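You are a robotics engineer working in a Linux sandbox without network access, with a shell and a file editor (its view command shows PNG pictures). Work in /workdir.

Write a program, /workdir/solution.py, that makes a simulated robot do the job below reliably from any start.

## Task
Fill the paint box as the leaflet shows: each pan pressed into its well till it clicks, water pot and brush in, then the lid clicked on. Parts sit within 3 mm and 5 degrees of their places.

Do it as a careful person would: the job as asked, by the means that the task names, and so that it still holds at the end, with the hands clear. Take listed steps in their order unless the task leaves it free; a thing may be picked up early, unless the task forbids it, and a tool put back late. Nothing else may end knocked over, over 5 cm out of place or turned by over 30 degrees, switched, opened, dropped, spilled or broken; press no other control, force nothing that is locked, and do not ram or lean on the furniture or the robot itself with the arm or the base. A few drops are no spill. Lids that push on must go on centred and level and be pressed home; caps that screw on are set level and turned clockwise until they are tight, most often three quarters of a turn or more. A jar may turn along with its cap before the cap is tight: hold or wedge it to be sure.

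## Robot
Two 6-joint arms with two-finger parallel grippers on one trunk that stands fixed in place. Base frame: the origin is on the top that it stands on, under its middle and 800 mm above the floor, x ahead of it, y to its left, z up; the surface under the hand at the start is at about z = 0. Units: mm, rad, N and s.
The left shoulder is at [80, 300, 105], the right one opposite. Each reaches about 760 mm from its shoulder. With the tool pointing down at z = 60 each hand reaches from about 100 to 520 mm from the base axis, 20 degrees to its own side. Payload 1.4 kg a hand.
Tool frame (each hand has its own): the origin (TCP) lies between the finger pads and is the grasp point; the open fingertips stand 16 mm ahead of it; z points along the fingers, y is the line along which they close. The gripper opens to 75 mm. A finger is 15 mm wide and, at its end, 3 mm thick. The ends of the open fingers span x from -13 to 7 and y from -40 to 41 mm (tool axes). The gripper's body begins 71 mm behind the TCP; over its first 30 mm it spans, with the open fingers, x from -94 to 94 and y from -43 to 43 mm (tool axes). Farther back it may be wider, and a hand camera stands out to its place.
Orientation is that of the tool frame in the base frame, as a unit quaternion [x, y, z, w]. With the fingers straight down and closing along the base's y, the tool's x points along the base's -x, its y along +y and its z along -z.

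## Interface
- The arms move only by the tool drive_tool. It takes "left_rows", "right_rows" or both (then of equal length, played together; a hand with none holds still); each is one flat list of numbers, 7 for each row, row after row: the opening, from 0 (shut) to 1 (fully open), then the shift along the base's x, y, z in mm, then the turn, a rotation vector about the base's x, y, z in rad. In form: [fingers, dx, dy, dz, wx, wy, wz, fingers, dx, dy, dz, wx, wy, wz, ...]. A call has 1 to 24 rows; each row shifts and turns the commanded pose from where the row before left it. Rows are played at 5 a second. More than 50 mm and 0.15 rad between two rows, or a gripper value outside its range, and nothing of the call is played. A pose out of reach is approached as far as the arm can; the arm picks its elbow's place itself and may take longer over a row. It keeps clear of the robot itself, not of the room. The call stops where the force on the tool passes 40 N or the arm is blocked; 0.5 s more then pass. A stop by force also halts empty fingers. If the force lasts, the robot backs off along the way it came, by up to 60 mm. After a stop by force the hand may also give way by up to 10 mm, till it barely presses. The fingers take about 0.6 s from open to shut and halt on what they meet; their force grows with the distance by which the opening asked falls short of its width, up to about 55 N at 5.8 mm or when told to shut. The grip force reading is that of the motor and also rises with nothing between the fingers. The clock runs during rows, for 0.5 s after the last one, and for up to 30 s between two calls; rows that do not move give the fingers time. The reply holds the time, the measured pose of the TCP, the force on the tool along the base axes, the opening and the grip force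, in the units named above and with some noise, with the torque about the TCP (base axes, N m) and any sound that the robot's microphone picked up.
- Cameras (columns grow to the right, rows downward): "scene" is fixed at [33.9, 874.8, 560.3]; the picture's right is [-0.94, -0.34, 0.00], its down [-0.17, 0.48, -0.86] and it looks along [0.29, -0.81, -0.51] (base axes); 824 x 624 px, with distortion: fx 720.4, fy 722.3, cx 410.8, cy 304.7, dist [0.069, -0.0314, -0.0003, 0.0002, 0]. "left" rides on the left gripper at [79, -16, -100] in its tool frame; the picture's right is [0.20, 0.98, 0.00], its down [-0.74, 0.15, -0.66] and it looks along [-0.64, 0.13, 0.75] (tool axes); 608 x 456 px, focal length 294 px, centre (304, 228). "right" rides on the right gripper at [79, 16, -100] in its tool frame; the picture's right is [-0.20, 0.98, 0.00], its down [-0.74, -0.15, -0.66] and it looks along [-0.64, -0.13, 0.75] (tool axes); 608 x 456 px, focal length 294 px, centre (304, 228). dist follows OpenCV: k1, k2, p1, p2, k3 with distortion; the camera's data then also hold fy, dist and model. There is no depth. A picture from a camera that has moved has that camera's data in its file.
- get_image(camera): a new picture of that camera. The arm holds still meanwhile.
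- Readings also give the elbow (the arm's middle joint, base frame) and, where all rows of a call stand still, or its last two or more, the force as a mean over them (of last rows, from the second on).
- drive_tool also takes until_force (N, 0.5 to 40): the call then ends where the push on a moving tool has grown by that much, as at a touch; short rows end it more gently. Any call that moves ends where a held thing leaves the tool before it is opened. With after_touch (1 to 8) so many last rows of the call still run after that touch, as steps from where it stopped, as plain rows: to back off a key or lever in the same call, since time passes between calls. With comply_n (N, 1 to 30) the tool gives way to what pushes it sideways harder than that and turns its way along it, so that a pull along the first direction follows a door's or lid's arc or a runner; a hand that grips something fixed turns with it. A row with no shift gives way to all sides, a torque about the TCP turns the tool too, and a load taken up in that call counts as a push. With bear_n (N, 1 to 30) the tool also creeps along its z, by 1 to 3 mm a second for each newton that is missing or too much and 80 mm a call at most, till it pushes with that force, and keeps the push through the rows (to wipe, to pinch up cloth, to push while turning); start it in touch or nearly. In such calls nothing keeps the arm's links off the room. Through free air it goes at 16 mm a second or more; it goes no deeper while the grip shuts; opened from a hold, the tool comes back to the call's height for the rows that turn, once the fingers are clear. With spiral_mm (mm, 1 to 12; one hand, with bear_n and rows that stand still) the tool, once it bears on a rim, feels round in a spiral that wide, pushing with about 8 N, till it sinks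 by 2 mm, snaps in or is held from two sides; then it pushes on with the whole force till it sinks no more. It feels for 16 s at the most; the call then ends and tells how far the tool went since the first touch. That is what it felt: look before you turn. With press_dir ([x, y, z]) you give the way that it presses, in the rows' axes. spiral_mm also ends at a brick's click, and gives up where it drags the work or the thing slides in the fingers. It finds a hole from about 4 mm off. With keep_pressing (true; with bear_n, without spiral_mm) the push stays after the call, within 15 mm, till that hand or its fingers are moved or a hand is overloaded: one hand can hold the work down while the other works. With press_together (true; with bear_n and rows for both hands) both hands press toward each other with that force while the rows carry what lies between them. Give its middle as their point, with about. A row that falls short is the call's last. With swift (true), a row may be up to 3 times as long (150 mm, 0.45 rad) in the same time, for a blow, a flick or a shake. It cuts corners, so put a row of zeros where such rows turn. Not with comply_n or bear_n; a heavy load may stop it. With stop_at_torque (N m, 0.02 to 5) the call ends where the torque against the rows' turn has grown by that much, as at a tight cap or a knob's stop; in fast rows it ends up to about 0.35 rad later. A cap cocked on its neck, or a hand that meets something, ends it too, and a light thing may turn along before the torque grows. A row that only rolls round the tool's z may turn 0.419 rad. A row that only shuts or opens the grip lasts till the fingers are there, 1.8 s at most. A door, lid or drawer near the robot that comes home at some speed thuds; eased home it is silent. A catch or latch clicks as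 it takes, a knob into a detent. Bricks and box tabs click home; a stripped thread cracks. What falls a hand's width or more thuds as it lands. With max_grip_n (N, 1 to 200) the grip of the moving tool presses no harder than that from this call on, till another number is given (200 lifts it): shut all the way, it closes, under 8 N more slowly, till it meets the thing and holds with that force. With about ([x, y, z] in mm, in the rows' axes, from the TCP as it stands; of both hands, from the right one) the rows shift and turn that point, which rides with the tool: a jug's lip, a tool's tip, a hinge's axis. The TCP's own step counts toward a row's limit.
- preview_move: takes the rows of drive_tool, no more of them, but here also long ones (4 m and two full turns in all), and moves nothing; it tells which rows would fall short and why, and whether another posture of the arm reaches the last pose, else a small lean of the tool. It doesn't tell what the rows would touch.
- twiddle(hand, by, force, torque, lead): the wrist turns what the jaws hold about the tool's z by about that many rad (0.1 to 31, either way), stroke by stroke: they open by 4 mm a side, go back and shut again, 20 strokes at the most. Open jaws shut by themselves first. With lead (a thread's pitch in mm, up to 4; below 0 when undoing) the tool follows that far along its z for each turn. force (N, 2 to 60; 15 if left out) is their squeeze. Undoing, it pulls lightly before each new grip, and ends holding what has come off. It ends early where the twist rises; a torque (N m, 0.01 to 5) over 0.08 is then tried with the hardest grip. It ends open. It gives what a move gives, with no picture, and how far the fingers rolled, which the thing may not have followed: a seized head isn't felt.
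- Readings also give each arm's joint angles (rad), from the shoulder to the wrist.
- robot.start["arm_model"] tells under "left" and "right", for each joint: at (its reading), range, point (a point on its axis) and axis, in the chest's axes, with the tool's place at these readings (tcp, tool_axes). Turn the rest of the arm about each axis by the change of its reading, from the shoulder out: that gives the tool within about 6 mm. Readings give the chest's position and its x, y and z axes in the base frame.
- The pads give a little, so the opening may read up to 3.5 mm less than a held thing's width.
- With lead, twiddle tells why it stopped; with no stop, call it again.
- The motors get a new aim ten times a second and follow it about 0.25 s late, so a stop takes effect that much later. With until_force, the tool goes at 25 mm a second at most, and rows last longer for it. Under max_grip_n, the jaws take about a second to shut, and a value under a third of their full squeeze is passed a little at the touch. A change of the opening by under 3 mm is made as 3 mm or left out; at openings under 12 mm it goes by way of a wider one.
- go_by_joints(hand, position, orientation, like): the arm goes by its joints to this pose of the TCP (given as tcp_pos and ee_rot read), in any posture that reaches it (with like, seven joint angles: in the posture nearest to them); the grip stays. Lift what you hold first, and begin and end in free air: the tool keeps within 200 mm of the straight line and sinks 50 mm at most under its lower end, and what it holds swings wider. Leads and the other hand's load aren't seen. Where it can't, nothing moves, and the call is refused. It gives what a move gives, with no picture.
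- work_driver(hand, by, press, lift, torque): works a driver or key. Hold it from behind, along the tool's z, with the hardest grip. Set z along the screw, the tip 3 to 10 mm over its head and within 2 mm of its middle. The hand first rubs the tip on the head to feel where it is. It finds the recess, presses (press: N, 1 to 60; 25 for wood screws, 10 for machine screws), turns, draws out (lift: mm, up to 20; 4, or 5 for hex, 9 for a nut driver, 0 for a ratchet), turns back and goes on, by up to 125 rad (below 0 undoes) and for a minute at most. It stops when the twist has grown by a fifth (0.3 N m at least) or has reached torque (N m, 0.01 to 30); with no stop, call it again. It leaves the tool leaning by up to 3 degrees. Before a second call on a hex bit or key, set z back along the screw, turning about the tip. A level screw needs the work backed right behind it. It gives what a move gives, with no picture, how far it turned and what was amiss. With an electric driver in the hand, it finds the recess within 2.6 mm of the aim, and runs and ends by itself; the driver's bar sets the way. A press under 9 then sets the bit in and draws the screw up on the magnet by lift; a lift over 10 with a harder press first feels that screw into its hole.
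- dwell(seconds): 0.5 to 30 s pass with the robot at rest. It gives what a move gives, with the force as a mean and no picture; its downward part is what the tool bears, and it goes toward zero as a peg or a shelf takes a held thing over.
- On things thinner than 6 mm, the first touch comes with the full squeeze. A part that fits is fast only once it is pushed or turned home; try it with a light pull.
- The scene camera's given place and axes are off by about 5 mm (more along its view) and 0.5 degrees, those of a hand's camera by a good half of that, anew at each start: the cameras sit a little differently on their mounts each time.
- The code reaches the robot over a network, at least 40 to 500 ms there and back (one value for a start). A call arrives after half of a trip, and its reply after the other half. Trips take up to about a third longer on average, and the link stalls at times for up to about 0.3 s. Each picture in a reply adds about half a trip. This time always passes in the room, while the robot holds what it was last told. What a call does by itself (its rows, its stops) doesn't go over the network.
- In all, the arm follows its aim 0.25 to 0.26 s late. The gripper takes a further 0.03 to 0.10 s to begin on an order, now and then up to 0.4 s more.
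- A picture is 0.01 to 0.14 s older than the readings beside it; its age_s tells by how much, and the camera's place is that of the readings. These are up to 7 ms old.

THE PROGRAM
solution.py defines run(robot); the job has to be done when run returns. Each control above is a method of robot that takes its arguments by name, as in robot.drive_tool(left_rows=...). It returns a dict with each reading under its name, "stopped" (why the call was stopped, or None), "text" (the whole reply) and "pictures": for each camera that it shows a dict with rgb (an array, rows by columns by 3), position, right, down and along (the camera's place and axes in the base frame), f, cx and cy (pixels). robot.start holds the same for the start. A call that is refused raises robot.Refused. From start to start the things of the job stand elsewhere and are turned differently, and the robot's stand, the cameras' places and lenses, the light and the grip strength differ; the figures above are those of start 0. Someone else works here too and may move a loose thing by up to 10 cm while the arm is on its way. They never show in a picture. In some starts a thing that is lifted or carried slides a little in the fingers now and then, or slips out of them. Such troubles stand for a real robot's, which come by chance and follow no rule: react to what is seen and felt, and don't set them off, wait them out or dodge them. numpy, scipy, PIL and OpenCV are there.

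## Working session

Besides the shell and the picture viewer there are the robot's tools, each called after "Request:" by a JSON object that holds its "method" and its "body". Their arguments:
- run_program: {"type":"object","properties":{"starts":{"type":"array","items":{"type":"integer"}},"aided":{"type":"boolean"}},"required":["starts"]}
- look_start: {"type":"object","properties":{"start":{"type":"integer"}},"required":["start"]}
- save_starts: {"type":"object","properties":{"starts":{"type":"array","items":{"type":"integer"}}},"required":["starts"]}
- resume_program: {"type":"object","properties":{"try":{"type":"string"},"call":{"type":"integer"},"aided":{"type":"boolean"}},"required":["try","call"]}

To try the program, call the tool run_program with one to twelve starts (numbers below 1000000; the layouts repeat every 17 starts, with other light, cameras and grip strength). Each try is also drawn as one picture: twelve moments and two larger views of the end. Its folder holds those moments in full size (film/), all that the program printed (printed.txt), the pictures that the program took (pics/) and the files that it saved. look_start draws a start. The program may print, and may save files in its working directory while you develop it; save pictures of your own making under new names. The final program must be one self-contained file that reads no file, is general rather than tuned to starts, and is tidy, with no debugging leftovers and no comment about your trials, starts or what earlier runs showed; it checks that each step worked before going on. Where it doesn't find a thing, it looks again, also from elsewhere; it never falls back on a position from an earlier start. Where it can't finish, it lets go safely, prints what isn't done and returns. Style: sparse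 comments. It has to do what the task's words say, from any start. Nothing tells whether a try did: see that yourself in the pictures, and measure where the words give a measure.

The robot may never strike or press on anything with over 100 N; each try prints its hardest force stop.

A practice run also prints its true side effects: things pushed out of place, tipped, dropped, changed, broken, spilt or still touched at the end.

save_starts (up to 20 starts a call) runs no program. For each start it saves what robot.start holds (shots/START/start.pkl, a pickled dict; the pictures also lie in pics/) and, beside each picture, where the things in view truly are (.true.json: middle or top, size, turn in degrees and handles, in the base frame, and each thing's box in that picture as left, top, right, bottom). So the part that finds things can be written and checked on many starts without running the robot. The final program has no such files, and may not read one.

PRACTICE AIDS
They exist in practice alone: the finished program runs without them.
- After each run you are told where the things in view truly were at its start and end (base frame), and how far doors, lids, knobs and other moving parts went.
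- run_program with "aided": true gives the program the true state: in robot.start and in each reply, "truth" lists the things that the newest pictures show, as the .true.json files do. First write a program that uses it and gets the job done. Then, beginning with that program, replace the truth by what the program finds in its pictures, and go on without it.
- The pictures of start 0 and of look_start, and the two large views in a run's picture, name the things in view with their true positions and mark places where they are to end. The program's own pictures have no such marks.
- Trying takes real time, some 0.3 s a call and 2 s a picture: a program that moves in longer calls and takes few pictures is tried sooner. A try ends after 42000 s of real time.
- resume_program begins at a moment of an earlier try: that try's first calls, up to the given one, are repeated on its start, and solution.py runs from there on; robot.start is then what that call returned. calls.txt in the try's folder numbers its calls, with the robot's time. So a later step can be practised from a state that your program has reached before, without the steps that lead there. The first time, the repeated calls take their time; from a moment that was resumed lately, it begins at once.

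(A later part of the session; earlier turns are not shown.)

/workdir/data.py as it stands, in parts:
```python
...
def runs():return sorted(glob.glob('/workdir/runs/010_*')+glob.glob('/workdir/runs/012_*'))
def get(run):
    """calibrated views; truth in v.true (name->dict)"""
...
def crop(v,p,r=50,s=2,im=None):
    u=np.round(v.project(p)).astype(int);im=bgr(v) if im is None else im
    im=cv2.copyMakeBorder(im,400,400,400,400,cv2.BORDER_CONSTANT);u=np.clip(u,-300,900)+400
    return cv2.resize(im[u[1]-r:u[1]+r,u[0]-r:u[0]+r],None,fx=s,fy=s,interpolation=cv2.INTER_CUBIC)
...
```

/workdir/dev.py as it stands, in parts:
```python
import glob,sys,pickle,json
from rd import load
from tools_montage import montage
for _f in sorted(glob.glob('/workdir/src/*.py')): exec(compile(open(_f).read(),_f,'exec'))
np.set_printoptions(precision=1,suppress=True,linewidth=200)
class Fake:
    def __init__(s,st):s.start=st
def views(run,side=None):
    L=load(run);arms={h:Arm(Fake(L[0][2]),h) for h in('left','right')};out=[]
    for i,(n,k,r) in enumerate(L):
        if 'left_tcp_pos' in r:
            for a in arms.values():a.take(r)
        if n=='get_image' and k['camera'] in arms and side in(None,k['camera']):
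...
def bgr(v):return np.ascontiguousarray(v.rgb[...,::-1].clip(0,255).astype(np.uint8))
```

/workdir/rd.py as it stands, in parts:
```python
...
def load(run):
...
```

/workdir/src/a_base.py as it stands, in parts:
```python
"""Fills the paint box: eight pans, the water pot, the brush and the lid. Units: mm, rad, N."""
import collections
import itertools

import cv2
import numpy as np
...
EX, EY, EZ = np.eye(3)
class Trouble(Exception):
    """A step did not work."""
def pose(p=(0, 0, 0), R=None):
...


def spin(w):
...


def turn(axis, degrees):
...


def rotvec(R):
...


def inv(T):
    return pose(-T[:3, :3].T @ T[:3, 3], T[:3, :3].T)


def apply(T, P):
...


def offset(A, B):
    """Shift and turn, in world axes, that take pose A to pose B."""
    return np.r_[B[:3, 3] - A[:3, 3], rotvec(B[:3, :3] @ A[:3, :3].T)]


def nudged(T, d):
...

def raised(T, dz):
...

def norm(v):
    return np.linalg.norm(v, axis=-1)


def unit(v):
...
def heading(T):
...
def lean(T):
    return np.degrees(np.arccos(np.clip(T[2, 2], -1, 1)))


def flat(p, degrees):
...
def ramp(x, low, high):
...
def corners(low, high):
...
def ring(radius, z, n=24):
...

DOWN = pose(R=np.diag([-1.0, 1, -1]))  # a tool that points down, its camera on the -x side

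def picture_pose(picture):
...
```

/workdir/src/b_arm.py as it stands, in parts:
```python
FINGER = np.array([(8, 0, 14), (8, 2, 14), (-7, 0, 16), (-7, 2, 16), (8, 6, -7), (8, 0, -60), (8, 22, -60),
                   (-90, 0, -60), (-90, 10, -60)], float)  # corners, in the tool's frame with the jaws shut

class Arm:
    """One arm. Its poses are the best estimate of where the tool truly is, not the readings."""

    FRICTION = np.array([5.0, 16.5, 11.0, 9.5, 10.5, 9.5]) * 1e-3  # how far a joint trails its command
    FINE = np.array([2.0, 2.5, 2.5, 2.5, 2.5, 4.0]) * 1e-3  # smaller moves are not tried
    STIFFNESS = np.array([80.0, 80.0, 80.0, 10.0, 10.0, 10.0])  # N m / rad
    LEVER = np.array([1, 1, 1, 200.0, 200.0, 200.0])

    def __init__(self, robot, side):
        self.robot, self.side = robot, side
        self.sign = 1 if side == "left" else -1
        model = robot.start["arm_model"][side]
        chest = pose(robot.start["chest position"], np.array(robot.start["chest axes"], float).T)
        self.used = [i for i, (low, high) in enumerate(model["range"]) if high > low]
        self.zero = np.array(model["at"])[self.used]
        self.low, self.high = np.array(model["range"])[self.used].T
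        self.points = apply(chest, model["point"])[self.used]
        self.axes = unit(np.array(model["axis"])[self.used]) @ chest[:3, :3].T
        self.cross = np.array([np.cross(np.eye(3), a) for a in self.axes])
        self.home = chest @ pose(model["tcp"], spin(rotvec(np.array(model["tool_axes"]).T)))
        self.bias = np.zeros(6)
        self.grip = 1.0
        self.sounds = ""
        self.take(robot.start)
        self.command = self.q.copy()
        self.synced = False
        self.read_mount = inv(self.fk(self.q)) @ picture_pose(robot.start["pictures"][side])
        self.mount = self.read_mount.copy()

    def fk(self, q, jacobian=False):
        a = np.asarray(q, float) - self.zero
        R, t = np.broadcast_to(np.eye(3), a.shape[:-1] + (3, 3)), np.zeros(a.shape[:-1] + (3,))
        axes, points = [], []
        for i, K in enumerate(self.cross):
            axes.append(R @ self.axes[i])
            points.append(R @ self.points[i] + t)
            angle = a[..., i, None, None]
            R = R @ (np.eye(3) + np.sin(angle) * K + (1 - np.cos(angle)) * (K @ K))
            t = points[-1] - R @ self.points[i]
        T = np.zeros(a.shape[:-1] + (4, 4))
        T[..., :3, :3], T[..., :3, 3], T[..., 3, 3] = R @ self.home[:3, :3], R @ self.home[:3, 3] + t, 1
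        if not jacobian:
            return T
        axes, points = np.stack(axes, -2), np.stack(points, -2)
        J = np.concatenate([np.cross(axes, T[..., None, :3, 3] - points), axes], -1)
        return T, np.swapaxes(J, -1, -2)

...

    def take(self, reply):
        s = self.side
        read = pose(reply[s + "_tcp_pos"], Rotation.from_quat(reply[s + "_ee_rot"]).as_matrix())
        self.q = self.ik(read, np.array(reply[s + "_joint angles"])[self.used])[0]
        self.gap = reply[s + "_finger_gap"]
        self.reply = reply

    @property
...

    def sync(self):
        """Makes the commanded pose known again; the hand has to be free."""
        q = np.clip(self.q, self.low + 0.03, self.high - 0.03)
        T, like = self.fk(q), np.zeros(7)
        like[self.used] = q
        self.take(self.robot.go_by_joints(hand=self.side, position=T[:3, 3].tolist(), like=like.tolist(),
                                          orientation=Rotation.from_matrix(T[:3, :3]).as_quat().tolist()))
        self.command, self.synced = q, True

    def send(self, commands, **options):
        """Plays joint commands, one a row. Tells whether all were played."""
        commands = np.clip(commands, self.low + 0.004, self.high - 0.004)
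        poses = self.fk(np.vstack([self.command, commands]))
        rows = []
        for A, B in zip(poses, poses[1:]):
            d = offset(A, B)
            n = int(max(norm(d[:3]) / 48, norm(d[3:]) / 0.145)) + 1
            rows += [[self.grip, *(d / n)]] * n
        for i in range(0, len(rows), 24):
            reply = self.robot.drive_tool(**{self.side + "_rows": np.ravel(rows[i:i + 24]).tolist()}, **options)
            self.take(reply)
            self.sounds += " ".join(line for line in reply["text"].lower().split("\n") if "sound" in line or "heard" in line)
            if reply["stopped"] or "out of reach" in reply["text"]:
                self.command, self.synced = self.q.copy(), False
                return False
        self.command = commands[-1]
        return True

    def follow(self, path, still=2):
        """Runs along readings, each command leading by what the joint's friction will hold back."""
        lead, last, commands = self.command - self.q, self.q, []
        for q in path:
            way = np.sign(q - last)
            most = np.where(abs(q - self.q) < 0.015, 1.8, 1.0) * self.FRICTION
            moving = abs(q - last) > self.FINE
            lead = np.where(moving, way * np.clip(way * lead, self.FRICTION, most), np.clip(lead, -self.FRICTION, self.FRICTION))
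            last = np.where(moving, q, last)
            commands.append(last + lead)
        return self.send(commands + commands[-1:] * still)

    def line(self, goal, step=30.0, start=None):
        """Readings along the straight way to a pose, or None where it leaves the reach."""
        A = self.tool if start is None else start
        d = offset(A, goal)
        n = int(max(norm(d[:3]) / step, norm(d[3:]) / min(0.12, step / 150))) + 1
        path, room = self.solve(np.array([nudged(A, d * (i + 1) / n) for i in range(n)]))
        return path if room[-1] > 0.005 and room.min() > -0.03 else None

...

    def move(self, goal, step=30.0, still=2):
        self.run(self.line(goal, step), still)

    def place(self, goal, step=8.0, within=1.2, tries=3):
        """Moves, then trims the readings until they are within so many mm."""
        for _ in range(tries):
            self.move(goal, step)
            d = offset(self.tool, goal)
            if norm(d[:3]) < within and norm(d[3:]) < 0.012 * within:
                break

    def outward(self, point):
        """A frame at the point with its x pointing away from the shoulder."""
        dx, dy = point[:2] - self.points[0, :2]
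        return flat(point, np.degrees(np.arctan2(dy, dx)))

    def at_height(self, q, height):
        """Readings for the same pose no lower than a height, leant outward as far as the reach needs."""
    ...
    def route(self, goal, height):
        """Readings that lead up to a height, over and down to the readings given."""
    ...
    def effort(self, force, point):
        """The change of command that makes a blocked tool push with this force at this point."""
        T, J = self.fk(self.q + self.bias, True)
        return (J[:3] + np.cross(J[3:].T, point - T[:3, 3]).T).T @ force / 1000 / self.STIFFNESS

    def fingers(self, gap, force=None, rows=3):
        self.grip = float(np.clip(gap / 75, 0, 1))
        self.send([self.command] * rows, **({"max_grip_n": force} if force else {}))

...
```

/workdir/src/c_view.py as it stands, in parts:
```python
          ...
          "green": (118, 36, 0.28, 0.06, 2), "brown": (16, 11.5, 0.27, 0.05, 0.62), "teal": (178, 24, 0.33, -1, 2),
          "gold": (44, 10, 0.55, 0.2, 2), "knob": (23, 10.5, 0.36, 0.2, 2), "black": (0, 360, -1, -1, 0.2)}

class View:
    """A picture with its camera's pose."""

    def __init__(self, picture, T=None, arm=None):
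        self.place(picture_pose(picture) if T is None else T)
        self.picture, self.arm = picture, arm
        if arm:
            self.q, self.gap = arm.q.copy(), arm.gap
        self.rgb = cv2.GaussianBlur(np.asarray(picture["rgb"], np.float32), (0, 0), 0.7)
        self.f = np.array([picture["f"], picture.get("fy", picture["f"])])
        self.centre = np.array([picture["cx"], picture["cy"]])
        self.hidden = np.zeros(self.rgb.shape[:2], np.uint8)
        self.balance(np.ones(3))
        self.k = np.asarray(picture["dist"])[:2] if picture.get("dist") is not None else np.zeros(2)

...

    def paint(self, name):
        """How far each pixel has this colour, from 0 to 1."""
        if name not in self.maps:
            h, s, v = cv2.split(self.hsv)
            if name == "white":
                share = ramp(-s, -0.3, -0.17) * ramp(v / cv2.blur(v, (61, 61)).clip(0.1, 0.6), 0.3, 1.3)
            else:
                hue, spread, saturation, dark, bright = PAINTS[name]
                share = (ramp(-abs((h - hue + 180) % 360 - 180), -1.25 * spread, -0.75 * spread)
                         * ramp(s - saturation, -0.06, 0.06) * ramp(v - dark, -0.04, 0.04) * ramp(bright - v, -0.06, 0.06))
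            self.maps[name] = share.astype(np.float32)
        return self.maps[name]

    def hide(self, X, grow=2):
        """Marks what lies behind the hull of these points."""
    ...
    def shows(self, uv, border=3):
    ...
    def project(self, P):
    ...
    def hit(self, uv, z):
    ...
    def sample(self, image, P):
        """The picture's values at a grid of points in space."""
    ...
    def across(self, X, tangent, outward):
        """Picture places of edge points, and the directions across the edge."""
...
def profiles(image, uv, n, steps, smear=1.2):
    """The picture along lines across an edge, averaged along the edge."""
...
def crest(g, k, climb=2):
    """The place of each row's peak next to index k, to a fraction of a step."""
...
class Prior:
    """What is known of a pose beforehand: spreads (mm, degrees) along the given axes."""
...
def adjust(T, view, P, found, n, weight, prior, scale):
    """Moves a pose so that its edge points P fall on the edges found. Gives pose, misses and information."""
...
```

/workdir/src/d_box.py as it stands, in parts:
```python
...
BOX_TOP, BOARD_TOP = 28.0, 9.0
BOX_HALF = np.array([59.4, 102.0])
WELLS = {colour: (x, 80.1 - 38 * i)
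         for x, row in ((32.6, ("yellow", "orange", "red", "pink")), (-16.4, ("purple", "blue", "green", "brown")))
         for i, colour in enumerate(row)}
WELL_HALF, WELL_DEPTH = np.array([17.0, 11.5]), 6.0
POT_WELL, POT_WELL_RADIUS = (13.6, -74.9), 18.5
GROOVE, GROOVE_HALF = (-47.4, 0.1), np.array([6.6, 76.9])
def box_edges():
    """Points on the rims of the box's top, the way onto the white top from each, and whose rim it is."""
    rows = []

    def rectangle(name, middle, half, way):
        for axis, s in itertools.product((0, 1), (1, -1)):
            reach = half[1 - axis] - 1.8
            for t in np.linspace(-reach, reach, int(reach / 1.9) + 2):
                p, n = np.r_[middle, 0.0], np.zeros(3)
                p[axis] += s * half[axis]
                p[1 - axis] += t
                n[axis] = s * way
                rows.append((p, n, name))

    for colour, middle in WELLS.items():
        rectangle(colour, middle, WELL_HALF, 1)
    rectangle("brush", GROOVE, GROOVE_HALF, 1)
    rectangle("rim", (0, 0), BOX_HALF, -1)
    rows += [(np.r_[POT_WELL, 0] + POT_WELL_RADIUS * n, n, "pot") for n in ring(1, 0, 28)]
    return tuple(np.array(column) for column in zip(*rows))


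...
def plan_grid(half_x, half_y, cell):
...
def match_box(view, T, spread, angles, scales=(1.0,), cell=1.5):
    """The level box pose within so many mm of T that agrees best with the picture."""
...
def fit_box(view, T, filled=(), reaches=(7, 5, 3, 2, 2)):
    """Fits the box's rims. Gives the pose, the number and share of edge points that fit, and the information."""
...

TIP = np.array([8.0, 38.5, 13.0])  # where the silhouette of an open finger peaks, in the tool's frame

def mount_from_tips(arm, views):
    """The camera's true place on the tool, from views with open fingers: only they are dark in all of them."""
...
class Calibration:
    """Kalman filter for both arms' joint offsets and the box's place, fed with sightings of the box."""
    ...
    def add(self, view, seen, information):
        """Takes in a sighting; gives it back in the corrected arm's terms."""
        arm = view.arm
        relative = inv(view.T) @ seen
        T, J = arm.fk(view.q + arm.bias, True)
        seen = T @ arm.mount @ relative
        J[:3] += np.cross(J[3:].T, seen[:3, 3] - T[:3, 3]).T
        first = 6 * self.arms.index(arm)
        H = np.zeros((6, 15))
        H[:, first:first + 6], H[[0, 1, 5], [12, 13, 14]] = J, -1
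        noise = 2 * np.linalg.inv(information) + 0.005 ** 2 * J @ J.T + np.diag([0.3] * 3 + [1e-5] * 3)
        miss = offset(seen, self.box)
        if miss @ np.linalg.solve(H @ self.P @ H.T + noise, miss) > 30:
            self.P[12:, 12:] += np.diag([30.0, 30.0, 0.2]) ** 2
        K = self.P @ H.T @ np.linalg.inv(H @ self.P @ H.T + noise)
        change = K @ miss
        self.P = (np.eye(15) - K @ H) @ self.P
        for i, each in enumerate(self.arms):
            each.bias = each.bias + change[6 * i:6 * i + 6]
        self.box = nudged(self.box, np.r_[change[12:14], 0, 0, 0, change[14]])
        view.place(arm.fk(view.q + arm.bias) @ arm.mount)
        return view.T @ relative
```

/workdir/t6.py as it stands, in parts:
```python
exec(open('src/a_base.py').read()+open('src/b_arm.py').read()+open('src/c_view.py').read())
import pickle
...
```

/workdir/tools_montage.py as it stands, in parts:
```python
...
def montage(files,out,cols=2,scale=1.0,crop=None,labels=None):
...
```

View /workdir/tmp/m.png

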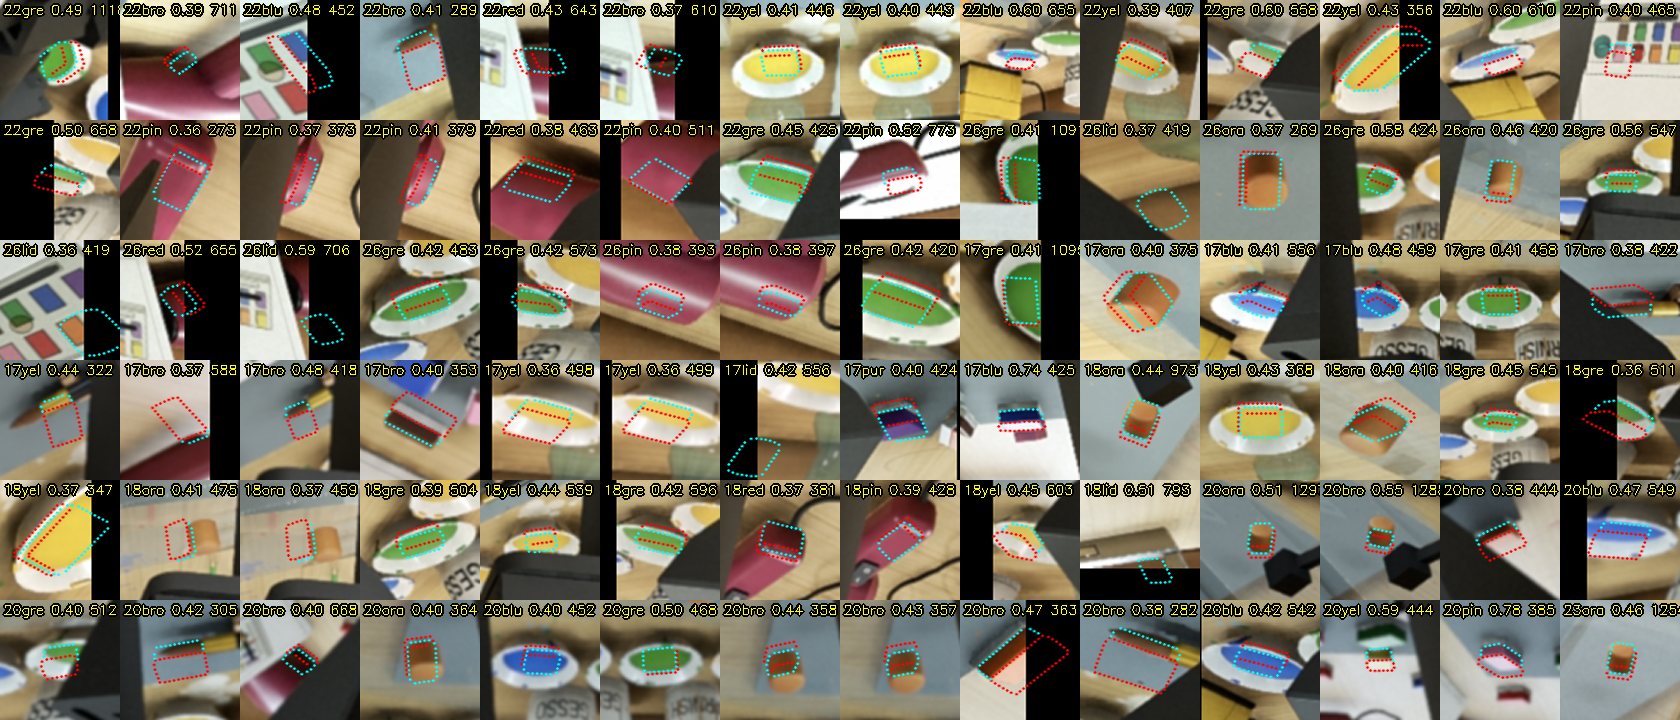

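```bash
cd /workdir
cat > t21.py <<'E'
from data import *
import time
PAINTS['wood']=(36,13,.2,.12,2)
o=[]
G=apply(pose((350,0,0)),plan_grid(400,700,5))
for run in runs():
    arms,V,S,box,cbox,st=get(run)
    t0=time.time();T=match_box(S[-1],pose((330,0,28)),240,range(0,360,6),cell=3);print(run[-2:],T[:3,3]-box[:3,3],heading(T),round(time.time()-t0,1),end=' ')
    T2,n,sh,H=fit_box(S[-1],T,reaches=(3,2,2));print(n,round(sh,2),T2[:3,3]-box[:3,3],round(heading(T2),1))
    S[-1].place(pose(box[:3,3]-T[:3,3])@S[-1].T)
    num=den=0
    for v in [S[-1]]+[v for v in V if v.target is None][:15]:
        d=norm(G-v.eye);w=v.shows(v.project(G))*((G-v.eye)@v.T[:3,2]>30)*(v.eye[2]/d)*(200/d)**2
        num=num+w*v.sample(v.paint('wood'),G);den=den+w
    o.append(cv2.cvtColor((255*num/(den+1e-6)).astype(np.uint8)[::-1,::-1].copy(),cv2.COLOR_GRAY2BGR))
montage(o,'tmp/m.png',4,1.5)
E
python t21.py
```

```text
22 [21. 39.  0.] 89.99999999999999 0.2 99 0.18 [20.3 38.9  0.4] 90.0
26 [5. 2. 0.] 0.0 0.2 518 0.92 [ 5.3 -1.6  2.1] -0.4
17 [-6. -8.  0.] 0.0 0.2 536 0.95 [-4.9 -4.4 -5.2] 0.1
18 [6. 2. 0.] 0.0 0.2 431 0.77 [ 4.7 -2.1  2.6] -0.4
20 [-3. -4.  0.] 0.0 0.2 392 0.7 [-0.8 -0.7 -3.5] -0.0
23 [3. 4. 0.] 0.0 0.2 464 0.83 [0.5 1.7 1. ] -0.2
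29 [174.  -1.   0.] 150.0 0.2 83 0.15 [173.2   1.8  -2.4] 150.3
30 [-1.  0.  0.] 0.0 0.2 528 0.94 [-0.7 -1.1 -4.4] -0.1
32 [15. -1.  0.] 0.0 0.2 319 0.57 [17.3  3.  -5.7] -0.1
33 [-6.  8.  0.] 0.0 0.2 225 0.4 [-5.7  6.   1.4] 0.4
```

View /workdir/tmp/m.png

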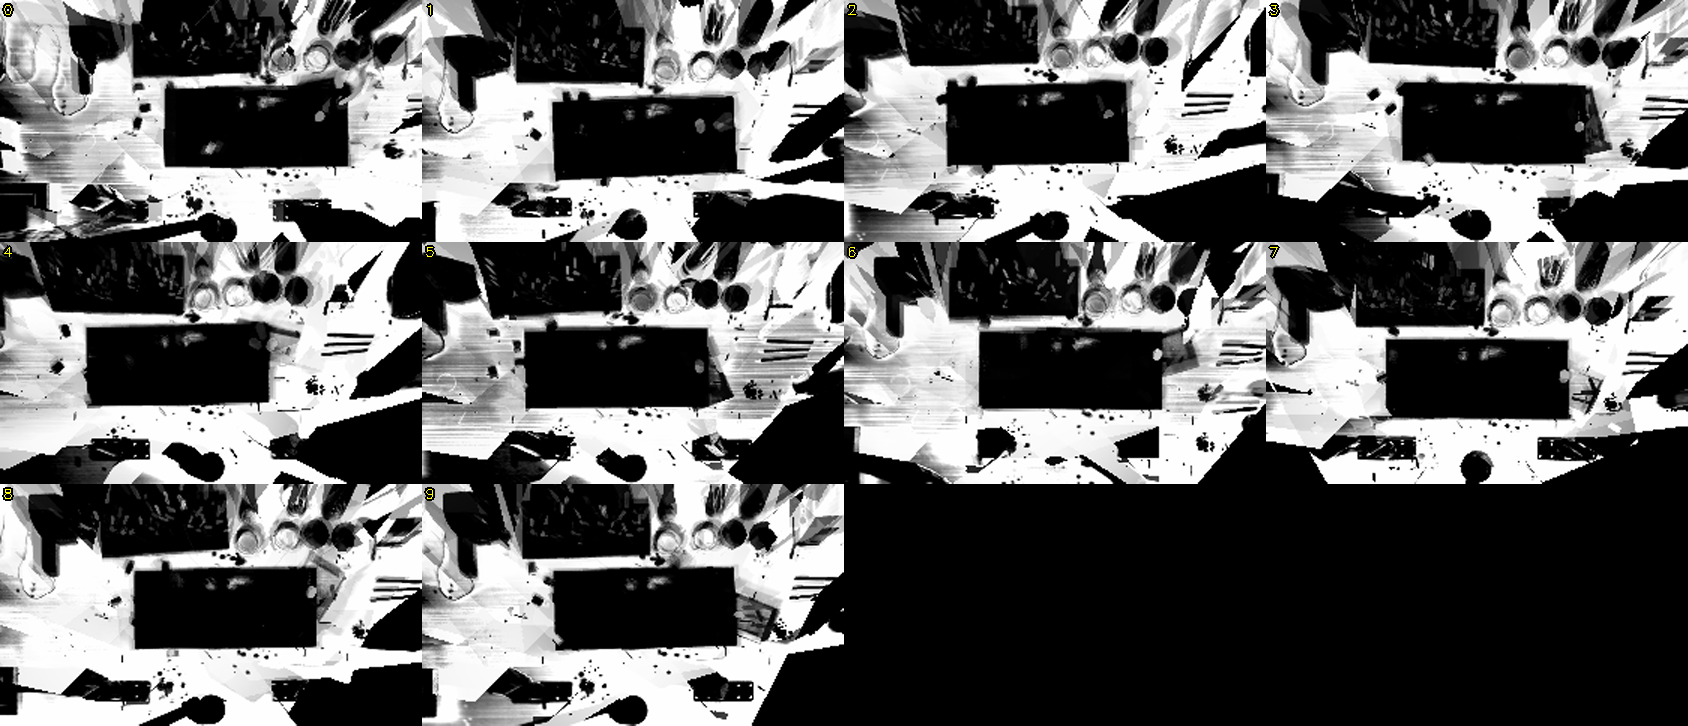

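```bash
cd /workdir && cat > t22.py <<'E'
from data import *
o=[]
for run in runs():
    if run[-2:] not in('22','29','33','32'):continue
    arms,V,S,box,cbox,st=get(run)
    o.append(crop(S[-1],box[:3,3],110,2))
    o.append(cv2.resize(bgr(V[1]),None,fx=.72,fy=.72))
montage(o,'tmp/m.png',4)
E
python t22.py
```

```text
(no output)
```

View /workdir/tmp/m.png

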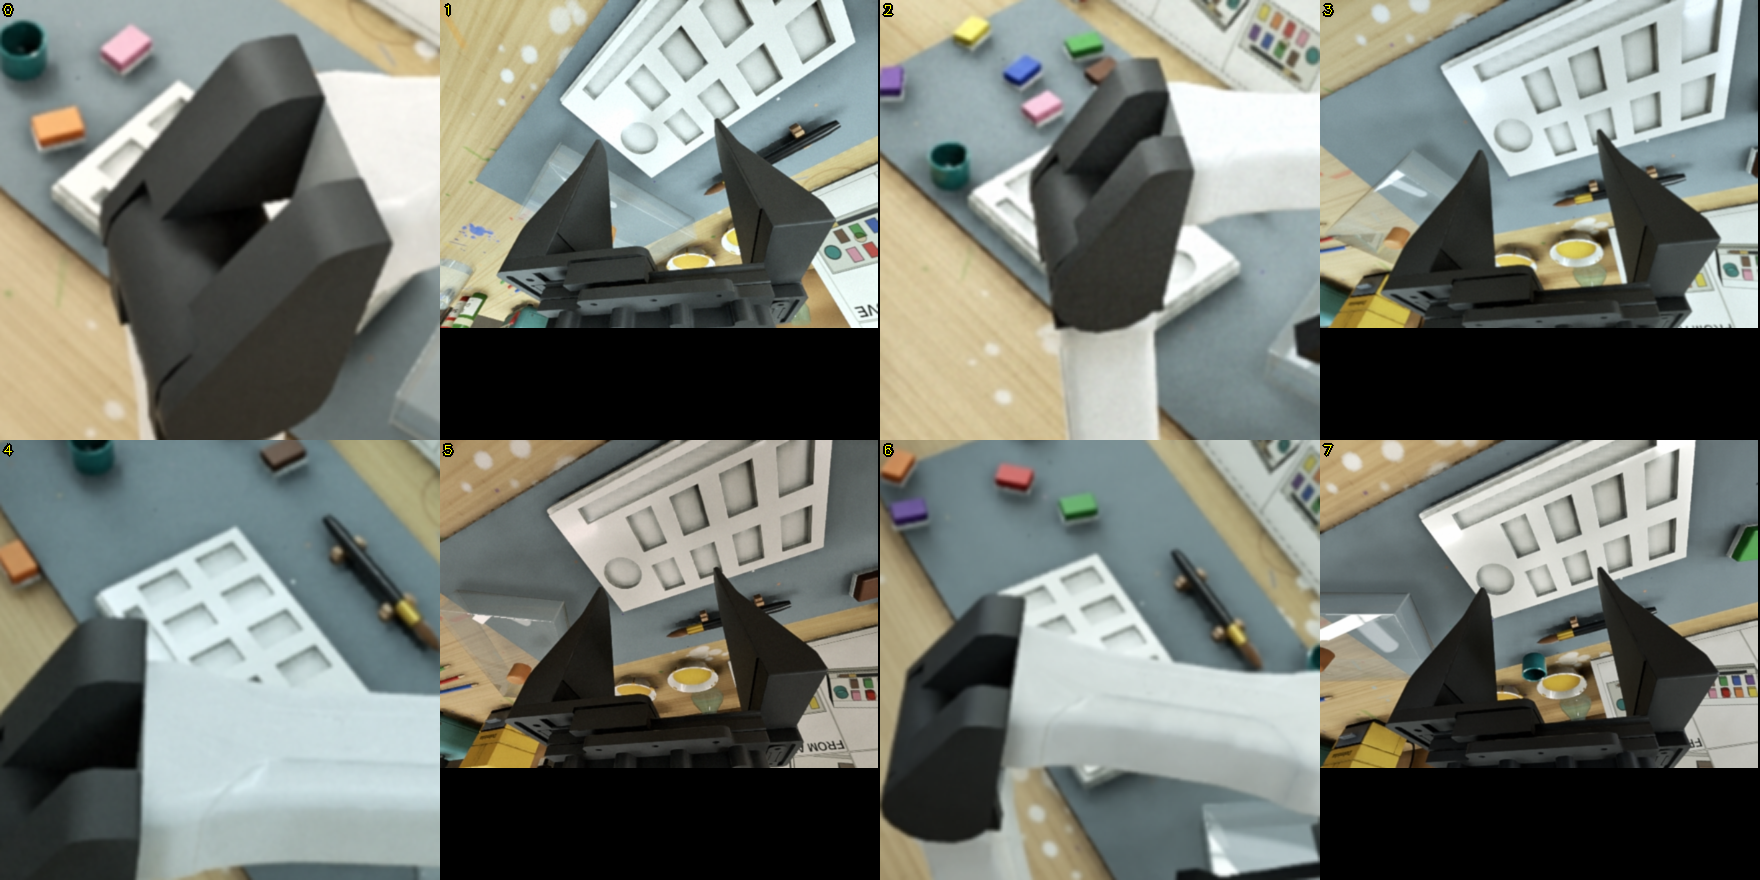

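```bash
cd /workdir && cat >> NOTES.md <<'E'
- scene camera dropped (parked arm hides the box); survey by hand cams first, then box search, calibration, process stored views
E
python - <<'E'
s=open('src/a_base.py').read()
s=s.replace('''def inv(T):''','''def turns(axis, degrees):
    return np.array([turn(axis, a) for a in degrees])


def products(A, B):
    return (np.asarray(A)[:, None] @ np.asarray(B)[None]).reshape(-1, 4, 4)


def inv(T):''')
s=s.replace('''def norm(v):''','''def drawn_back(T, d):
    return T @ pose((0, 0, -d))


def apart(A, B):
    """How far two poses differ, in mm and degrees."""
    d = offset(A, B)
    return np.array([norm(d[:3]), np.degrees(norm(d[3:]))])


def norm(v):''')
s=s.replace('np.clip(T[2, 2], -1, 1)','np.clip(T[..., 2, 2], -1, 1)')
s=s.replace('''DOWN = pose''','''def box_distance(X, half):
    d = abs(X) - half
    return norm(np.maximum(d, 0)) + np.minimum(d.max(-1), 0)


DOWN = pose''')
open('src/a_base.py','w').write(s)

s=open('src/b_arm.py').read()
s=s.replace('''

class Arm:''','''

def hand_points(gap):
    """Points all over the fingers and the underside of the hand."""
    P = []
    for z in (15, 9, 2, -6, -16, -28, -43, -60):
        rear, front = -7 - 1.1 * (15 - z), np.interp(z, (-60, -7, 15), (22, 6, 3))
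        for s in np.linspace(0, 1, 3 + (15 - z) // 18):
            thick = front + s * (np.interp(z, (-60, 15), (10, 3)) - front)
            P += [(8 + s * (rear - 8), side * (gap / 2 + thick), z) for side in (1, -1)]
    P += itertools.product(np.linspace(-94, 94, 9), (-43, -15, 15, 43), [-71])
    return np.array(P + list(itertools.product([100], (-38, 0, 38), (-85, -115))), float)


class Arm:''',1)
old=s[s.index('    def fk(self, q'):s.index('    def take(self, reply):')]
new='''    def chain(self, q):
        """The tool's pose, and the joints' axes and places, for one set of joint angles or many."""
        a = np.asarray(q, float) - self.zero
        R, t = np.broadcast_to(np.eye(3), a.shape[:-1] + (3, 3)), np.zeros(a.shape[:-1] + (3,))
        axes, points = [], []
        for i, K in enumerate(self.cross):
            axes.append(R @ self.axes[i])
            points.append(R @ self.points[i] + t)
            angle = a[..., i, None, None]
            R = R @ (np.eye(3) + np.sin(angle) * K + (1 - np.cos(angle)) * (K @ K))
            t = points[-1] - R @ self.points[i]
        T = np.zeros(a.shape[:-1] + (4, 4))
        T[..., :3, :3], T[..., :3, 3], T[..., 3, 3] = R @ self.home[:3, :3], R @ self.home[:3, 3] + t, 1
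        return T, np.stack(axes, -2), np.stack(points, -2)

    def fk(self, q):
        return self.chain(q)[0]

    def jacobian(self, q):
        T, axes, points = self.chain(q)
        return T, np.swapaxes(np.concatenate([np.cross(axes, T[..., None, :3, 3] - points), axes], -1), -1, -2)

    def ik(self, T, q=None):
        """Joint angles for one pose or many, without regard to limits, and how far they miss."""
        shape, T = np.shape(T)[:-2], np.reshape(T, (-1, 4, 4))
        if q is None:
            d = T[:, :2, 3] - 45 * T[:, :2, 0] - 165 * T[:, :2, 2] - self.points[0, :2]
            bearing = np.arctan2(d[:, 1], d[:, 0])
            roll = np.arctan2(T[:, 0, 1], T[:, 1, 1]) + bearing
            q = np.zeros((len(T), 6)) + [0, 0.5, 1.5, 1.1, 1.57, 0]
            q[:, 0] = bearing * self.axes[0, 2]
            q[:, 5] = -((roll + np.pi) % (2 * np.pi) - np.pi) * np.sign(self.axes[5, 2])
        q, miss, todo = np.zeros((len(T), 6)) + q, np.zeros(len(T)), np.arange(len(T))
        for _ in range(20):
            now, J = self.jacobian(q[todo])
            e = np.c_[T[todo, :3, 3] - now[:, :3, 3], rotvec(T[todo, :3, :3] @ now[:, :3, :3].swapaxes(1, 2))] * self.LEVER
            miss[todo] = norm(e)
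            J = J * self.LEVER[:, None]
            step = np.linalg.solve(J.swapaxes(1, 2) @ J + 60 * np.eye(6), J.swapaxes(1, 2) @ e[..., None])[..., 0]
            q[todo] += step * np.minimum(1, 0.4 / np.maximum(abs(step).max(1, keepdims=True), 1e-9))
            todo = todo[miss[todo] > 0.1]
            if not len(todo):
                break
        return q.reshape(shape + (6,)), miss.reshape(shape)

    def solve(self, T, q=None):
        """Readings at which the tool truly has pose T, and their room (rad) to the joints' ends and the robot."""
        q, miss = self.ik(T, None if q is None else q + self.bias)
        q = q - self.bias
        room = np.minimum(q - self.low, self.high - q)
        room[..., 2] = np.minimum(room[..., 2], 0.5 * (q[..., 2] - 0.3))
        return q, np.where(miss < 0.5, np.minimum(room.min(-1), self.elbow_room(q) / 250), -1.0)

    def elbow_room(self, q):
        """How far the hand stays from the upper arm and from the post in the middle of the stand."""
        T, _, points = self.chain(q)
        X = apply_all(T, [(70, -20 * self.sign, -130), (0, 45, -60), (0, -45, -60), (-110, 40, -70), (-110, -40, -70)])
        shoulder, upper = points[..., 1:2, :], points[..., 2:3, :] - points[..., 1:2, :]
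        s = np.clip(((X - shoulder) * upper).sum(-1) / (upper ** 2).sum(-1), 0, 1)
        return np.minimum(norm(X - shoulder - s[..., None] * upper) - 70, norm(X[..., :2]) - 64).min(-1)

'''
s=s.replace(old,new)
s=s.replace("T, J = self.fk(self.q + self.bias, True)","T, J = self.jacobian(self.q + self.bias)")
s=s.replace('''        self.sounds = ""
''','''        self.white = np.ones(3)
        self.load = self.hold = None  # the thing in the fingers, and its pose in the tool's frame
        self.clicks = 0
''')
s=s.replace('''        self.synced = False
''','')
s=s.replace('''        self.gap = reply[s + "_finger_gap"]
        self.reply = reply
''','''        self.gap, self.reply = reply[s + "_finger_gap"], reply
''')
old=s[s.index('    def sync(self):'):s.index('    def send(self')]
new='''    def sync(self):
        """Makes the commanded pose known again; the hand has to be free."""
        self.command = np.clip(self.q, self.low + 0.03, self.high - 0.03)
        T, like = self.fk(self.command), np.zeros(7)
        like[self.used] = self.command
        with contextlib.suppress(self.robot.Refused):
            self.take(self.robot.go_by_joints(hand=self.side, position=T[:3, 3].tolist(), like=like.tolist(),
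                                              orientation=Rotation.from_matrix(T[:3, :3]).as_quat().tolist()))

'''
s=s.replace(old,new)
old=s[s.index('    def send(self'):s.index('    def follow(self')]
new='''    def send(self, commands, **options):
        """Plays joint commands, one a row."""
        commands = np.clip(commands, self.low + 0.004, self.high - 0.004)
        poses = self.fk(np.vstack([self.command, commands]))
        rows = []
        for A, B in zip(poses, poses[1:]):
            d = offset(A, B)
            n = int(max(norm(d[:3]) / 48, norm(d[3:]) / 0.145)) + 1
            rows += [[self.grip, *(d / n)]] * n
        for i in range(0, len(rows), 24):
            reply = self.robot.drive_tool(**{self.side + "_rows": np.ravel(rows[i:i + 24]).tolist()}, **options)
            self.take(reply)
            self.clicks += bool(re.search("heard:.*(snap|click)", reply["text"]))
            if reply["stopped"] or "out of reach" in reply["text"]:
                self.command = self.q.copy()
                raise Trouble(f"the {self.side} hand was stopped: {reply['stopped'] or 'out of reach'}")
        self.command = commands[-1]

'''
s=s.replace(old,new)
s=s.replace('        return self.send(commands + commands[-1:] * still)','        self.send(commands + commands[-1:] * still)')
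old=s[s.index('    def line(self'):s.index('    def place(self')]
new='''    def move(self, goal, step=30.0, still=2):
        """Goes straight to a pose."""
        d = offset(self.tool, goal)
        n = int(max(norm(d[:3]) / step, norm(d[3:]) / min(0.12, step / 150))) + 1
        path, room = self.solve(np.array([nudged(self.tool, d * (i + 1) / n) for i in range(n)]), self.q)
        if room.min() < -0.03:
            raise Trouble(f"the {self.side} hand cannot reach")
        self.follow(path, still)

    def rise(self, height):
        """Lifts the tool, leaning it outward where the reach ends."""
        q = self.at_height(self.q, self.tool[2, 3] + height)
        self.follow(np.linspace(self.q, q, int(height / 9) + 2)[1:])

'''
s=s.replace(old,new)
old=s[s.index('    def fingers(self'):]
new='''    def press(self, point, forces):
        """Pushes down ever harder until something clicks, then eases off. Tells whether it clicked."""
        rest, push, clicks, last = self.command, self.effort(-EZ, point), self.clicks, 0
        for force in forces:
            self.send([rest + push * f for f in ((last + force) / 2, force, force, force)])
            last = force
            if self.clicks > clicks:
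                break
        self.send([rest + push * f for f in np.linspace(last, 0, 5)[1:]])
        return self.clicks > clicks

    def fingers(self, gap, force=None):
        self.grip = float(np.clip(gap / 75, 0, 1))
        self.send([self.command] * (6 if force else 3), **({"max_grip_n": force} if force else {}))

    def look(self):
        picture = self.robot.get_image(camera=self.side)["pictures"][self.side]
        self.q = self.ik(picture_pose(picture) @ inv(self.read_mount), self.q)[0]
        return self.view(picture, self.q, self.gap)

    def view(self, picture, q, gap):
        """The picture taken at these readings, with the hand itself marked as hiding the rest."""
        tool = self.fk(q + self.bias)
        view = View(picture, tool @ self.mount, self.white)
        view.arm, view.q, view.gap = self, q, gap
        for side in (1, -1):
            view.hide(apply(tool, (FINGER + [0, gap / 2, 0]) * [1, side, 1]), 3)
        view.hide(apply(tool, corners((-94, -60, -64), (2, 60, -75))), 3)
        return view


'''
s=s.replace(old,new)
open('src/b_arm.py','w').write(s)

s=open('src/a_base.py').read()
s=s.replace('import collections\nimport itertools','import collections\nimport contextlib\nimport itertools\nimport re')
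s=s.replace('''def offset(A, B):''','''def apply_all(poses, P):
    return np.asarray(P, float) @ poses[..., :3, :3].swapaxes(-1, -2) + poses[..., None, :3, 3]


def offset(A, B):''')
open('src/a_base.py','w').write(s)

s=open('src/c_view.py').read()
old=s[s.index('    def __init__(self, picture'):s.index('    def paint(self')]
new='''    def __init__(self, picture, T, white=1.0):
        self.place(T)
        self.picture, self.maps = picture, {}
        self.rgb = cv2.GaussianBlur(np.asarray(picture["rgb"], np.float32), (0, 0), 0.7)
        self.hsv = cv2.cvtColor((self.rgb / white / 255).astype(np.float32), cv2.COLOR_RGB2HSV)
        self.hidden = np.zeros(self.rgb.shape[:2], np.uint8)
        self.f = np.array([picture["f"], picture.get("fy", picture["f"])])
        self.centre = np.array([picture["cx"], picture["cy"]])
        self.k = np.asarray(picture["dist"])[:2] if picture.get("dist") is not None else np.zeros(2)

    def place(self, T):
        self.T, self.eye = T, T[:3, 3]

'''
s=s.replace(old,new)
s=s.replace('''"black": (0, 360, -1, -1, 0.2)}''','''"black": (0, 360, -1, -1, 0.2),
          "wood": (36, 14, 0.16, 0.12, 2)}''')
open('src/c_view.py','w').write(s)

s=open('src/d_box.py').read()
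s=s.replace("T, J = arm.fk(view.q + arm.bias, True)","T, J = arm.jacobian(view.q + arm.bias)")
s=s.replace('''n, "pot") for n''','''n, "water pot") for n''')
s=s.replace('''        rectangle(colour, middle, WELL_HALF, 1)''','''        rectangle(colour + " pan", middle, WELL_HALF, 1)''')
open('src/d_box.py','w').write(s)
E
cat > src/e_things.py <<'E'
class Part:
    """A convex piece of a thing: the hull of some points, grown by a radius."""

    def __init__(self, paint, points, radius=0.0):
        self.paint, self.points, self.radius = paint, np.asarray(points, float), radius
        self.low, self.high = self.points.min(0) - radius, self.points.max(0) + radius
        self.middle = self.points.mean(0)
        self.hull = self.points + np.sign(self.points - self.middle) * 0.8 * radius

    def outline(self, view, T, spacing=3.0):
        """Points, tangents and normals round the silhouette, in the thing's frame."""
        uv = view.project(apply(T, self.points))
        hull = cv2.convexHull(uv.astype(np.float32), returnPoints=False)[:, 0]
        a, b = self.points[hull], self.points[np.roll(hull, -1)]
        m = unit(np.cross(b - a, a - apply(inv(T), view.eye)))
        m *= np.sign(((a - self.middle) * m).sum(1))[:, None]
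        length = norm(uv[np.roll(hull, -1)] - uv[hull])
        ends = np.cumsum(length)
        count = int(np.clip(ends[-1] / spacing, 16, 200))
        s = (np.arange(count) + 0.5) * ends[-1] / count
        k = np.minimum(np.searchsorted(ends, s), len(ends) - 1)
        f = 1 - (ends[k] - s) / np.maximum(length[k], 1e-6)
        return a[k] + (b - a)[k] * f[:, None] + self.radius * m[k], unit(b - a)[k], m[k]


def lathe(*rings):
    return np.vstack([ring(radius, z, 20) for radius, z in rings])


def depth_in(polygon, uv):
    """How far points lie inside a convex polygon."""
    hull = cv2.convexHull(polygon.astype(np.float32))[:, 0]
    t = unit(np.roll(hull, -1, 0) - hull)
    return (t[:, 0] * (uv[:, None, 1] - hull[:, 1]) - t[:, 1] * (uv[:, None, 0] - hull[:, 0])).min(1)


def leanings(degrees, count):
    return [turn((np.cos(a), np.sin(a), 0), degrees) for a in np.arange(count) * 2 * np.pi / count]


def grasps(frames, pitches, tip):
    """Tool poses that close along each frame's y, pitched about it, with the fingers reaching down to tip."""
    return products(frames, [pose((0, 0, tip + 7.5 * abs(np.sin(np.radians(a))))) @ turn(EY, a) @ DOWN @ pose((2, 0, -15))
                             for a in pitches])


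Sighting = collections.namedtuple("Sighting", "T mark edges view")  # the mark runs from 0 to 1


class Thing:
    """Something to be put into the box: how it looks and how it is handled. In its place its z points up."""

    parts, creases, stack = (), None, 2  # the first part is searched for; they are stacked along that axis
    tone, sway, slight = (0, 2), 12, 11  # its brightness; how far a guess may be off; a tilt that counts as none
    height, distance = 5.0, 55.0  # of the first part over the board; from where to look
    spins = turns(EZ, (0, 180))  # turns that leave it the same
    rests = [np.eye(4)]  # ways to lie it down
    lift, squeeze, forces, clicks = 30.0, 55, (6, 12, 18, 24, 29), True

    def __init__(self, name, seat, seats=None):
        self.name, self.seat = name, seat
        self.seats = seat @ (self.spins if seats is None else seats)
        self.hull = np.vstack([part.hull for part in self.parts])
        self.leads, self.seated, self.clicked = [], False, False
        self.failures = np.zeros((2, len(self.grasps)))

    def like(self, T, other):
        """Of the poses that look the same as T, the one nearest to another."""
        options = T @ self.spins
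        return options[(options[:, :3, :3] * other[:3, :3]).sum((1, 2)).argmax()]

    def shell(self):
        return self.hull

    def bottom(self, T):
        return apply(T, self.shell())[:, 2].min()

    def room(self, X):
        return box_distance(X, self.half)

    def width(self, g):
        return np.ptp(self.hull @ self.grasps[g, :3, 1])

    def ordered(self, view, T):
        eye = apply(inv(T), view.eye)
        return sorted(self.parts, key=lambda part: np.maximum(part.low - eye, eye - part.high)[self.stack])

    def edges(self, view, T):
        """The edges in view, as (paint or None, points, tangents, normals)."""
        found, covers = [], []
        for part in self.ordered(view, T):
            P, t, m = part.outline(view, T)
            uv = view.project(apply(T, P))
            keep = np.all([depth_in(cover, uv) < -0.7 for cover in covers] + [np.ones(len(P), bool)], 0)
            found.append((None if part.paint in ("white", "black") else part.paint, P[keep], t[keep], m[keep]))
            covers.append(uv)
        if self.creases and apply(inv(T), view.eye)[2] > self.creases.high[2] + 25:
            P, t, m = self.creases.outline(view, T)
            keep = depth_in(covers[0], view.project(apply(T, P))) > 2.2
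            found.append((None, P[keep], t[keep], m[keep]))
        return [edges for edges in found if len(edges[1])]

    def cover(self, view, T):
        """How the picture's colours agree with a pose: sum, count, and the pixels of the first part."""
        parts = self.ordered(view, T)[::-1]
        hulls = [view.project(apply(T, part.hull)) for part in parts]
        low = np.maximum(np.vstack(hulls).min(0), 0).astype(int)
        high = np.minimum(np.vstack(hulls).max(0) + 2, view.hidden.shape[::-1]).astype(int)
        if (high <= low).any():
            return 0.0, 0, np.zeros((0, 2), int)
        patch = np.s_[low[1]:high[1], low[0]:high[0]]
        labels = np.zeros(view.hidden[patch].shape, np.uint8)
        for part, uv in zip(parts, hulls):
            cv2.fillConvexPoly(labels, cv2.convexHull(np.round(np.clip(uv - low, -3000, 3000) * 8).astype(np.int32)),
                               1 + self.parts.index(part), shift=3)
        labels[view.hidden[patch] > 0] = 0
        total = sum((2 * view.paint(part.paint)[patch][labels == i + 1] - 1).sum() for i, part in enumerate(self.parts))
        return float(total), int((labels > 0).sum()), np.argwhere(labels == 1)[:, ::-1] + low

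    def find_edges(self, view, T, reach):
        """Edge points, where the picture has them, the way across, their weight and how clear they are."""
        steps = np.arange(-reach - 3, reach + 3.01, 0.5)
        near = np.exp(-0.5 * (steps[6:-6] / reach) ** 2)
        rows = []
        for paint, P, t, m in self.edges(view, T):
            uv, n = view.across(apply(T, P), t @ T[:3, :3].T, m @ T[:3, :3].T)
            C, i = profiles(view.rgb, uv, n, steps), np.arange(len(P))
            if paint:
                total = np.cumsum(profiles(view.paint(paint), uv, n, steps), 1)
                strength = (2 * total[:, 6:-6] - total[:, :-12] - total[:, 12:]) / 6
            else:
                strength = norm(C[:, 4:-8] - C[:, 8:-4])
                strength = strength / (strength + 25)
            k = (strength * near).argmax(1)
            contrast = unit(C[i, k + 3] - C[i, k + 10])
            slope = ((C[:, :-2] - C[:, 2:]) * contrast[:, None]).sum(-1)
            found = uv + n * (steps[1] + 0.5 * crest(slope, k + 5))[:, None]
            weight = np.full(len(P), 1.0 if paint else 0.5) * view.shows(uv)
            rows.append((P, found, n, weight, ramp(strength[i, k], 0.1, 0.3)))
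        return [np.concatenate(column) for column in zip(*rows)]

    def fit(self, view, T, prior, sunk=-np.inf):
        """Refines a pose; what lies lower than sunk in the thing's frame is not looked for."""
        for reach in (6, 4, 3, 2):
            P, found, n, weight, clear = self.find_edges(view, T, reach)
            P, found, n, weight, clear = (column[P[:, 2] > sunk] for column in (P, found, n, weight, clear))
            T, r, _ = adjust(T, view, P, found, n, 1.5 * weight * clear, prior, max(0.35 * reach, 1.0))
        edges = (weight * clear * np.exp(-0.5 * (r / 0.8) ** 2)).sum()
        total, count, own = self.cover(view, T)
        if len(own) < 12:
            return Sighting(T, 0.0, 0.0, view)
        value = np.percentile(view.hsv[own[:, 1], own[:, 0], 2], 70)
        colour = ramp(value - self.tone[0], -0.08, 0.04) * ramp(self.tone[1] - value, -0.08, 0.04)
        colour *= ramp(total / count, -0.4, 0.8)
        return Sighting(T, float(colour * edges / max(weight.sum(), 0.45 * len(weight), 1)), float(edges * colour ** 0.5), view)

    def blobs(self, view):
        """Middles of the near patches of the first part's colour that have about its size."""
        part, found = self.parts[0], []
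        size = np.sort(np.ptp(part.hull, axis=0))
        for level in (0.5, 0.85):
            mask = ((view.paint(part.paint) > level) & (view.hidden == 0)).astype(np.uint8)
            _, _, stats, middles = cv2.connectedComponentsWithStats(cv2.morphologyEx(mask, cv2.MORPH_OPEN, np.ones((3, 3))))
            for (_, _, w, h, area), uv in zip(stats[1:], middles[1:]):
                p = view.hit(uv, BOARD_TOP + self.height)
                scale = view.f[0] / ((p - view.eye) @ view.T[:3, 2])
                if (area > 25 and 0.35 * size[0] * size[1] < area / scale ** 2 < 3.5 * size[1] * size[2]
                        and max(w, h) / scale < 2.6 * size[2] and norm(p - view.eye) < 350 and 60 < p[0] < 620
                        and all(norm(uv - other) > 4 * scale for other in found)):
                    found.append(uv)
        return found

    def promise(self, view, T):
        return self.cover(view, T)[0]

    def sight(self, view, uv, ground, tries):
        """The best pose for a patch of colour."""
        p = view.hit(uv, ground + self.height)
        seeds = []
        for R in self.attitudes:
            T = pose(p) @ R @ pose(-self.parts[0].middle)
            own = self.cover(view, T)[2]
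            if len(own):
                seeds.append(pose(p - view.hit(own.mean(0), p[2])) @ T)
        seeds.sort(key=lambda T: -self.promise(view, T))
        free = [self.fit(view, T, Prior(T, (20, 20, 6), self.sway)) for T in seeds[:tries]]
        level = [T for T in seeds if lean(T) < 1][:1] + [flat(s.T[:3, 3], heading(s.T)) for s in free if lean(s.T) < self.slight]
        level = [self.fit(view, T, Prior(T, (20, 20, 6), (0.3, 0.3, 12))) for T in level[:3]]
        return max(level + [s for s in free if lean(s.T) >= self.slight], default=Sighting(None, 0.0, 0.0, view),
                   key=lambda s: s.edges * (1.1 if lean(s.T) < self.slight else 1))

    def entries(self):
        """The corners that may go in first: for each its place, the way out through it, and the tilt."""
        ways = np.array([(1, 1, 0), (1, -1, 0), (-1, 1, 0), (-1, -1, 0)], float)
        return [(self.half * (u - EZ), u, np.radians(np.cross(EZ, u * self.tilts))) for u in ways]


SIDES = [np.eye(4), turn(EY, 90), turn(EY, -90), turn(EX, 90), turn(EX, -90)]


class Pan(Thing):
    half = np.array([11, 16.5, 8])
    creases = Part(None, corners((-9.9, -15.3, 7.4), (9.9, 15.3, 7.4))[::2])
    attitudes = np.vstack([products([np.eye(4)] + leanings(26, 6), turns(EZ, range(0, 180, 20))),
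                           products(turns(EZ, range(0, 360, 20)), [turn(EY, 90), turn(EX, 90)]),
                           products(turns(EZ, range(0, 180, 30)), [turn(EY, 180)])])
    grasps, rests = grasps(turns(EZ, range(0, 360, 90)), range(-180, 180, 12), 0.5), SIDES
    # On its way in: the shift towards the leading corner, the height over its place, the share of the tilt.
    depth, tilts = WELL_DEPTH, np.array([12, 8, 0])
    steps = ((-2.5, 3.3, 1), (3, 3.3, 1), (2.5, 1.5, 0.5), (2, 0, 0), (0, 0, 0))

    def __init__(self, colour):
        self.parts = (Part(colour, corners((-8.9, -14.35, -1.2), (8.9, 14.35, 6.4)), 1.5),
                      Part("white", corners((-10.4, -15.85, -7.4), (10.4, 15.85, -2.5)), 0.5))
        self.tone = {"orange": (0.55, 2), "brown": (0, 0.55)}.get(colour, (0, 2))
        super().__init__(colour + " pan", flat((*WELLS[colour], 8 - self.depth), 90))


class Pot(Thing):
    half = np.array([18, 18, 13.5])
    parts = (Part("teal", lathe((17.2, -12.7), (17.2, 12.7)), 0.7),)
    creases = Part(None, ring(16, 13.2))
    attitudes = np.array([np.eye(4)] + leanings(28, 8) + leanings(90, 16))
    height, spins = 11.0, turns(EZ, range(0, 360, 2))
    grasps, rests = grasps(turns(EZ, range(0, 360, 30)), range(-180, 180, 12), 0), SIDES
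    lift, squeeze, forces, clicks = 35.0, 20, (5,), False
    depth = 6.0
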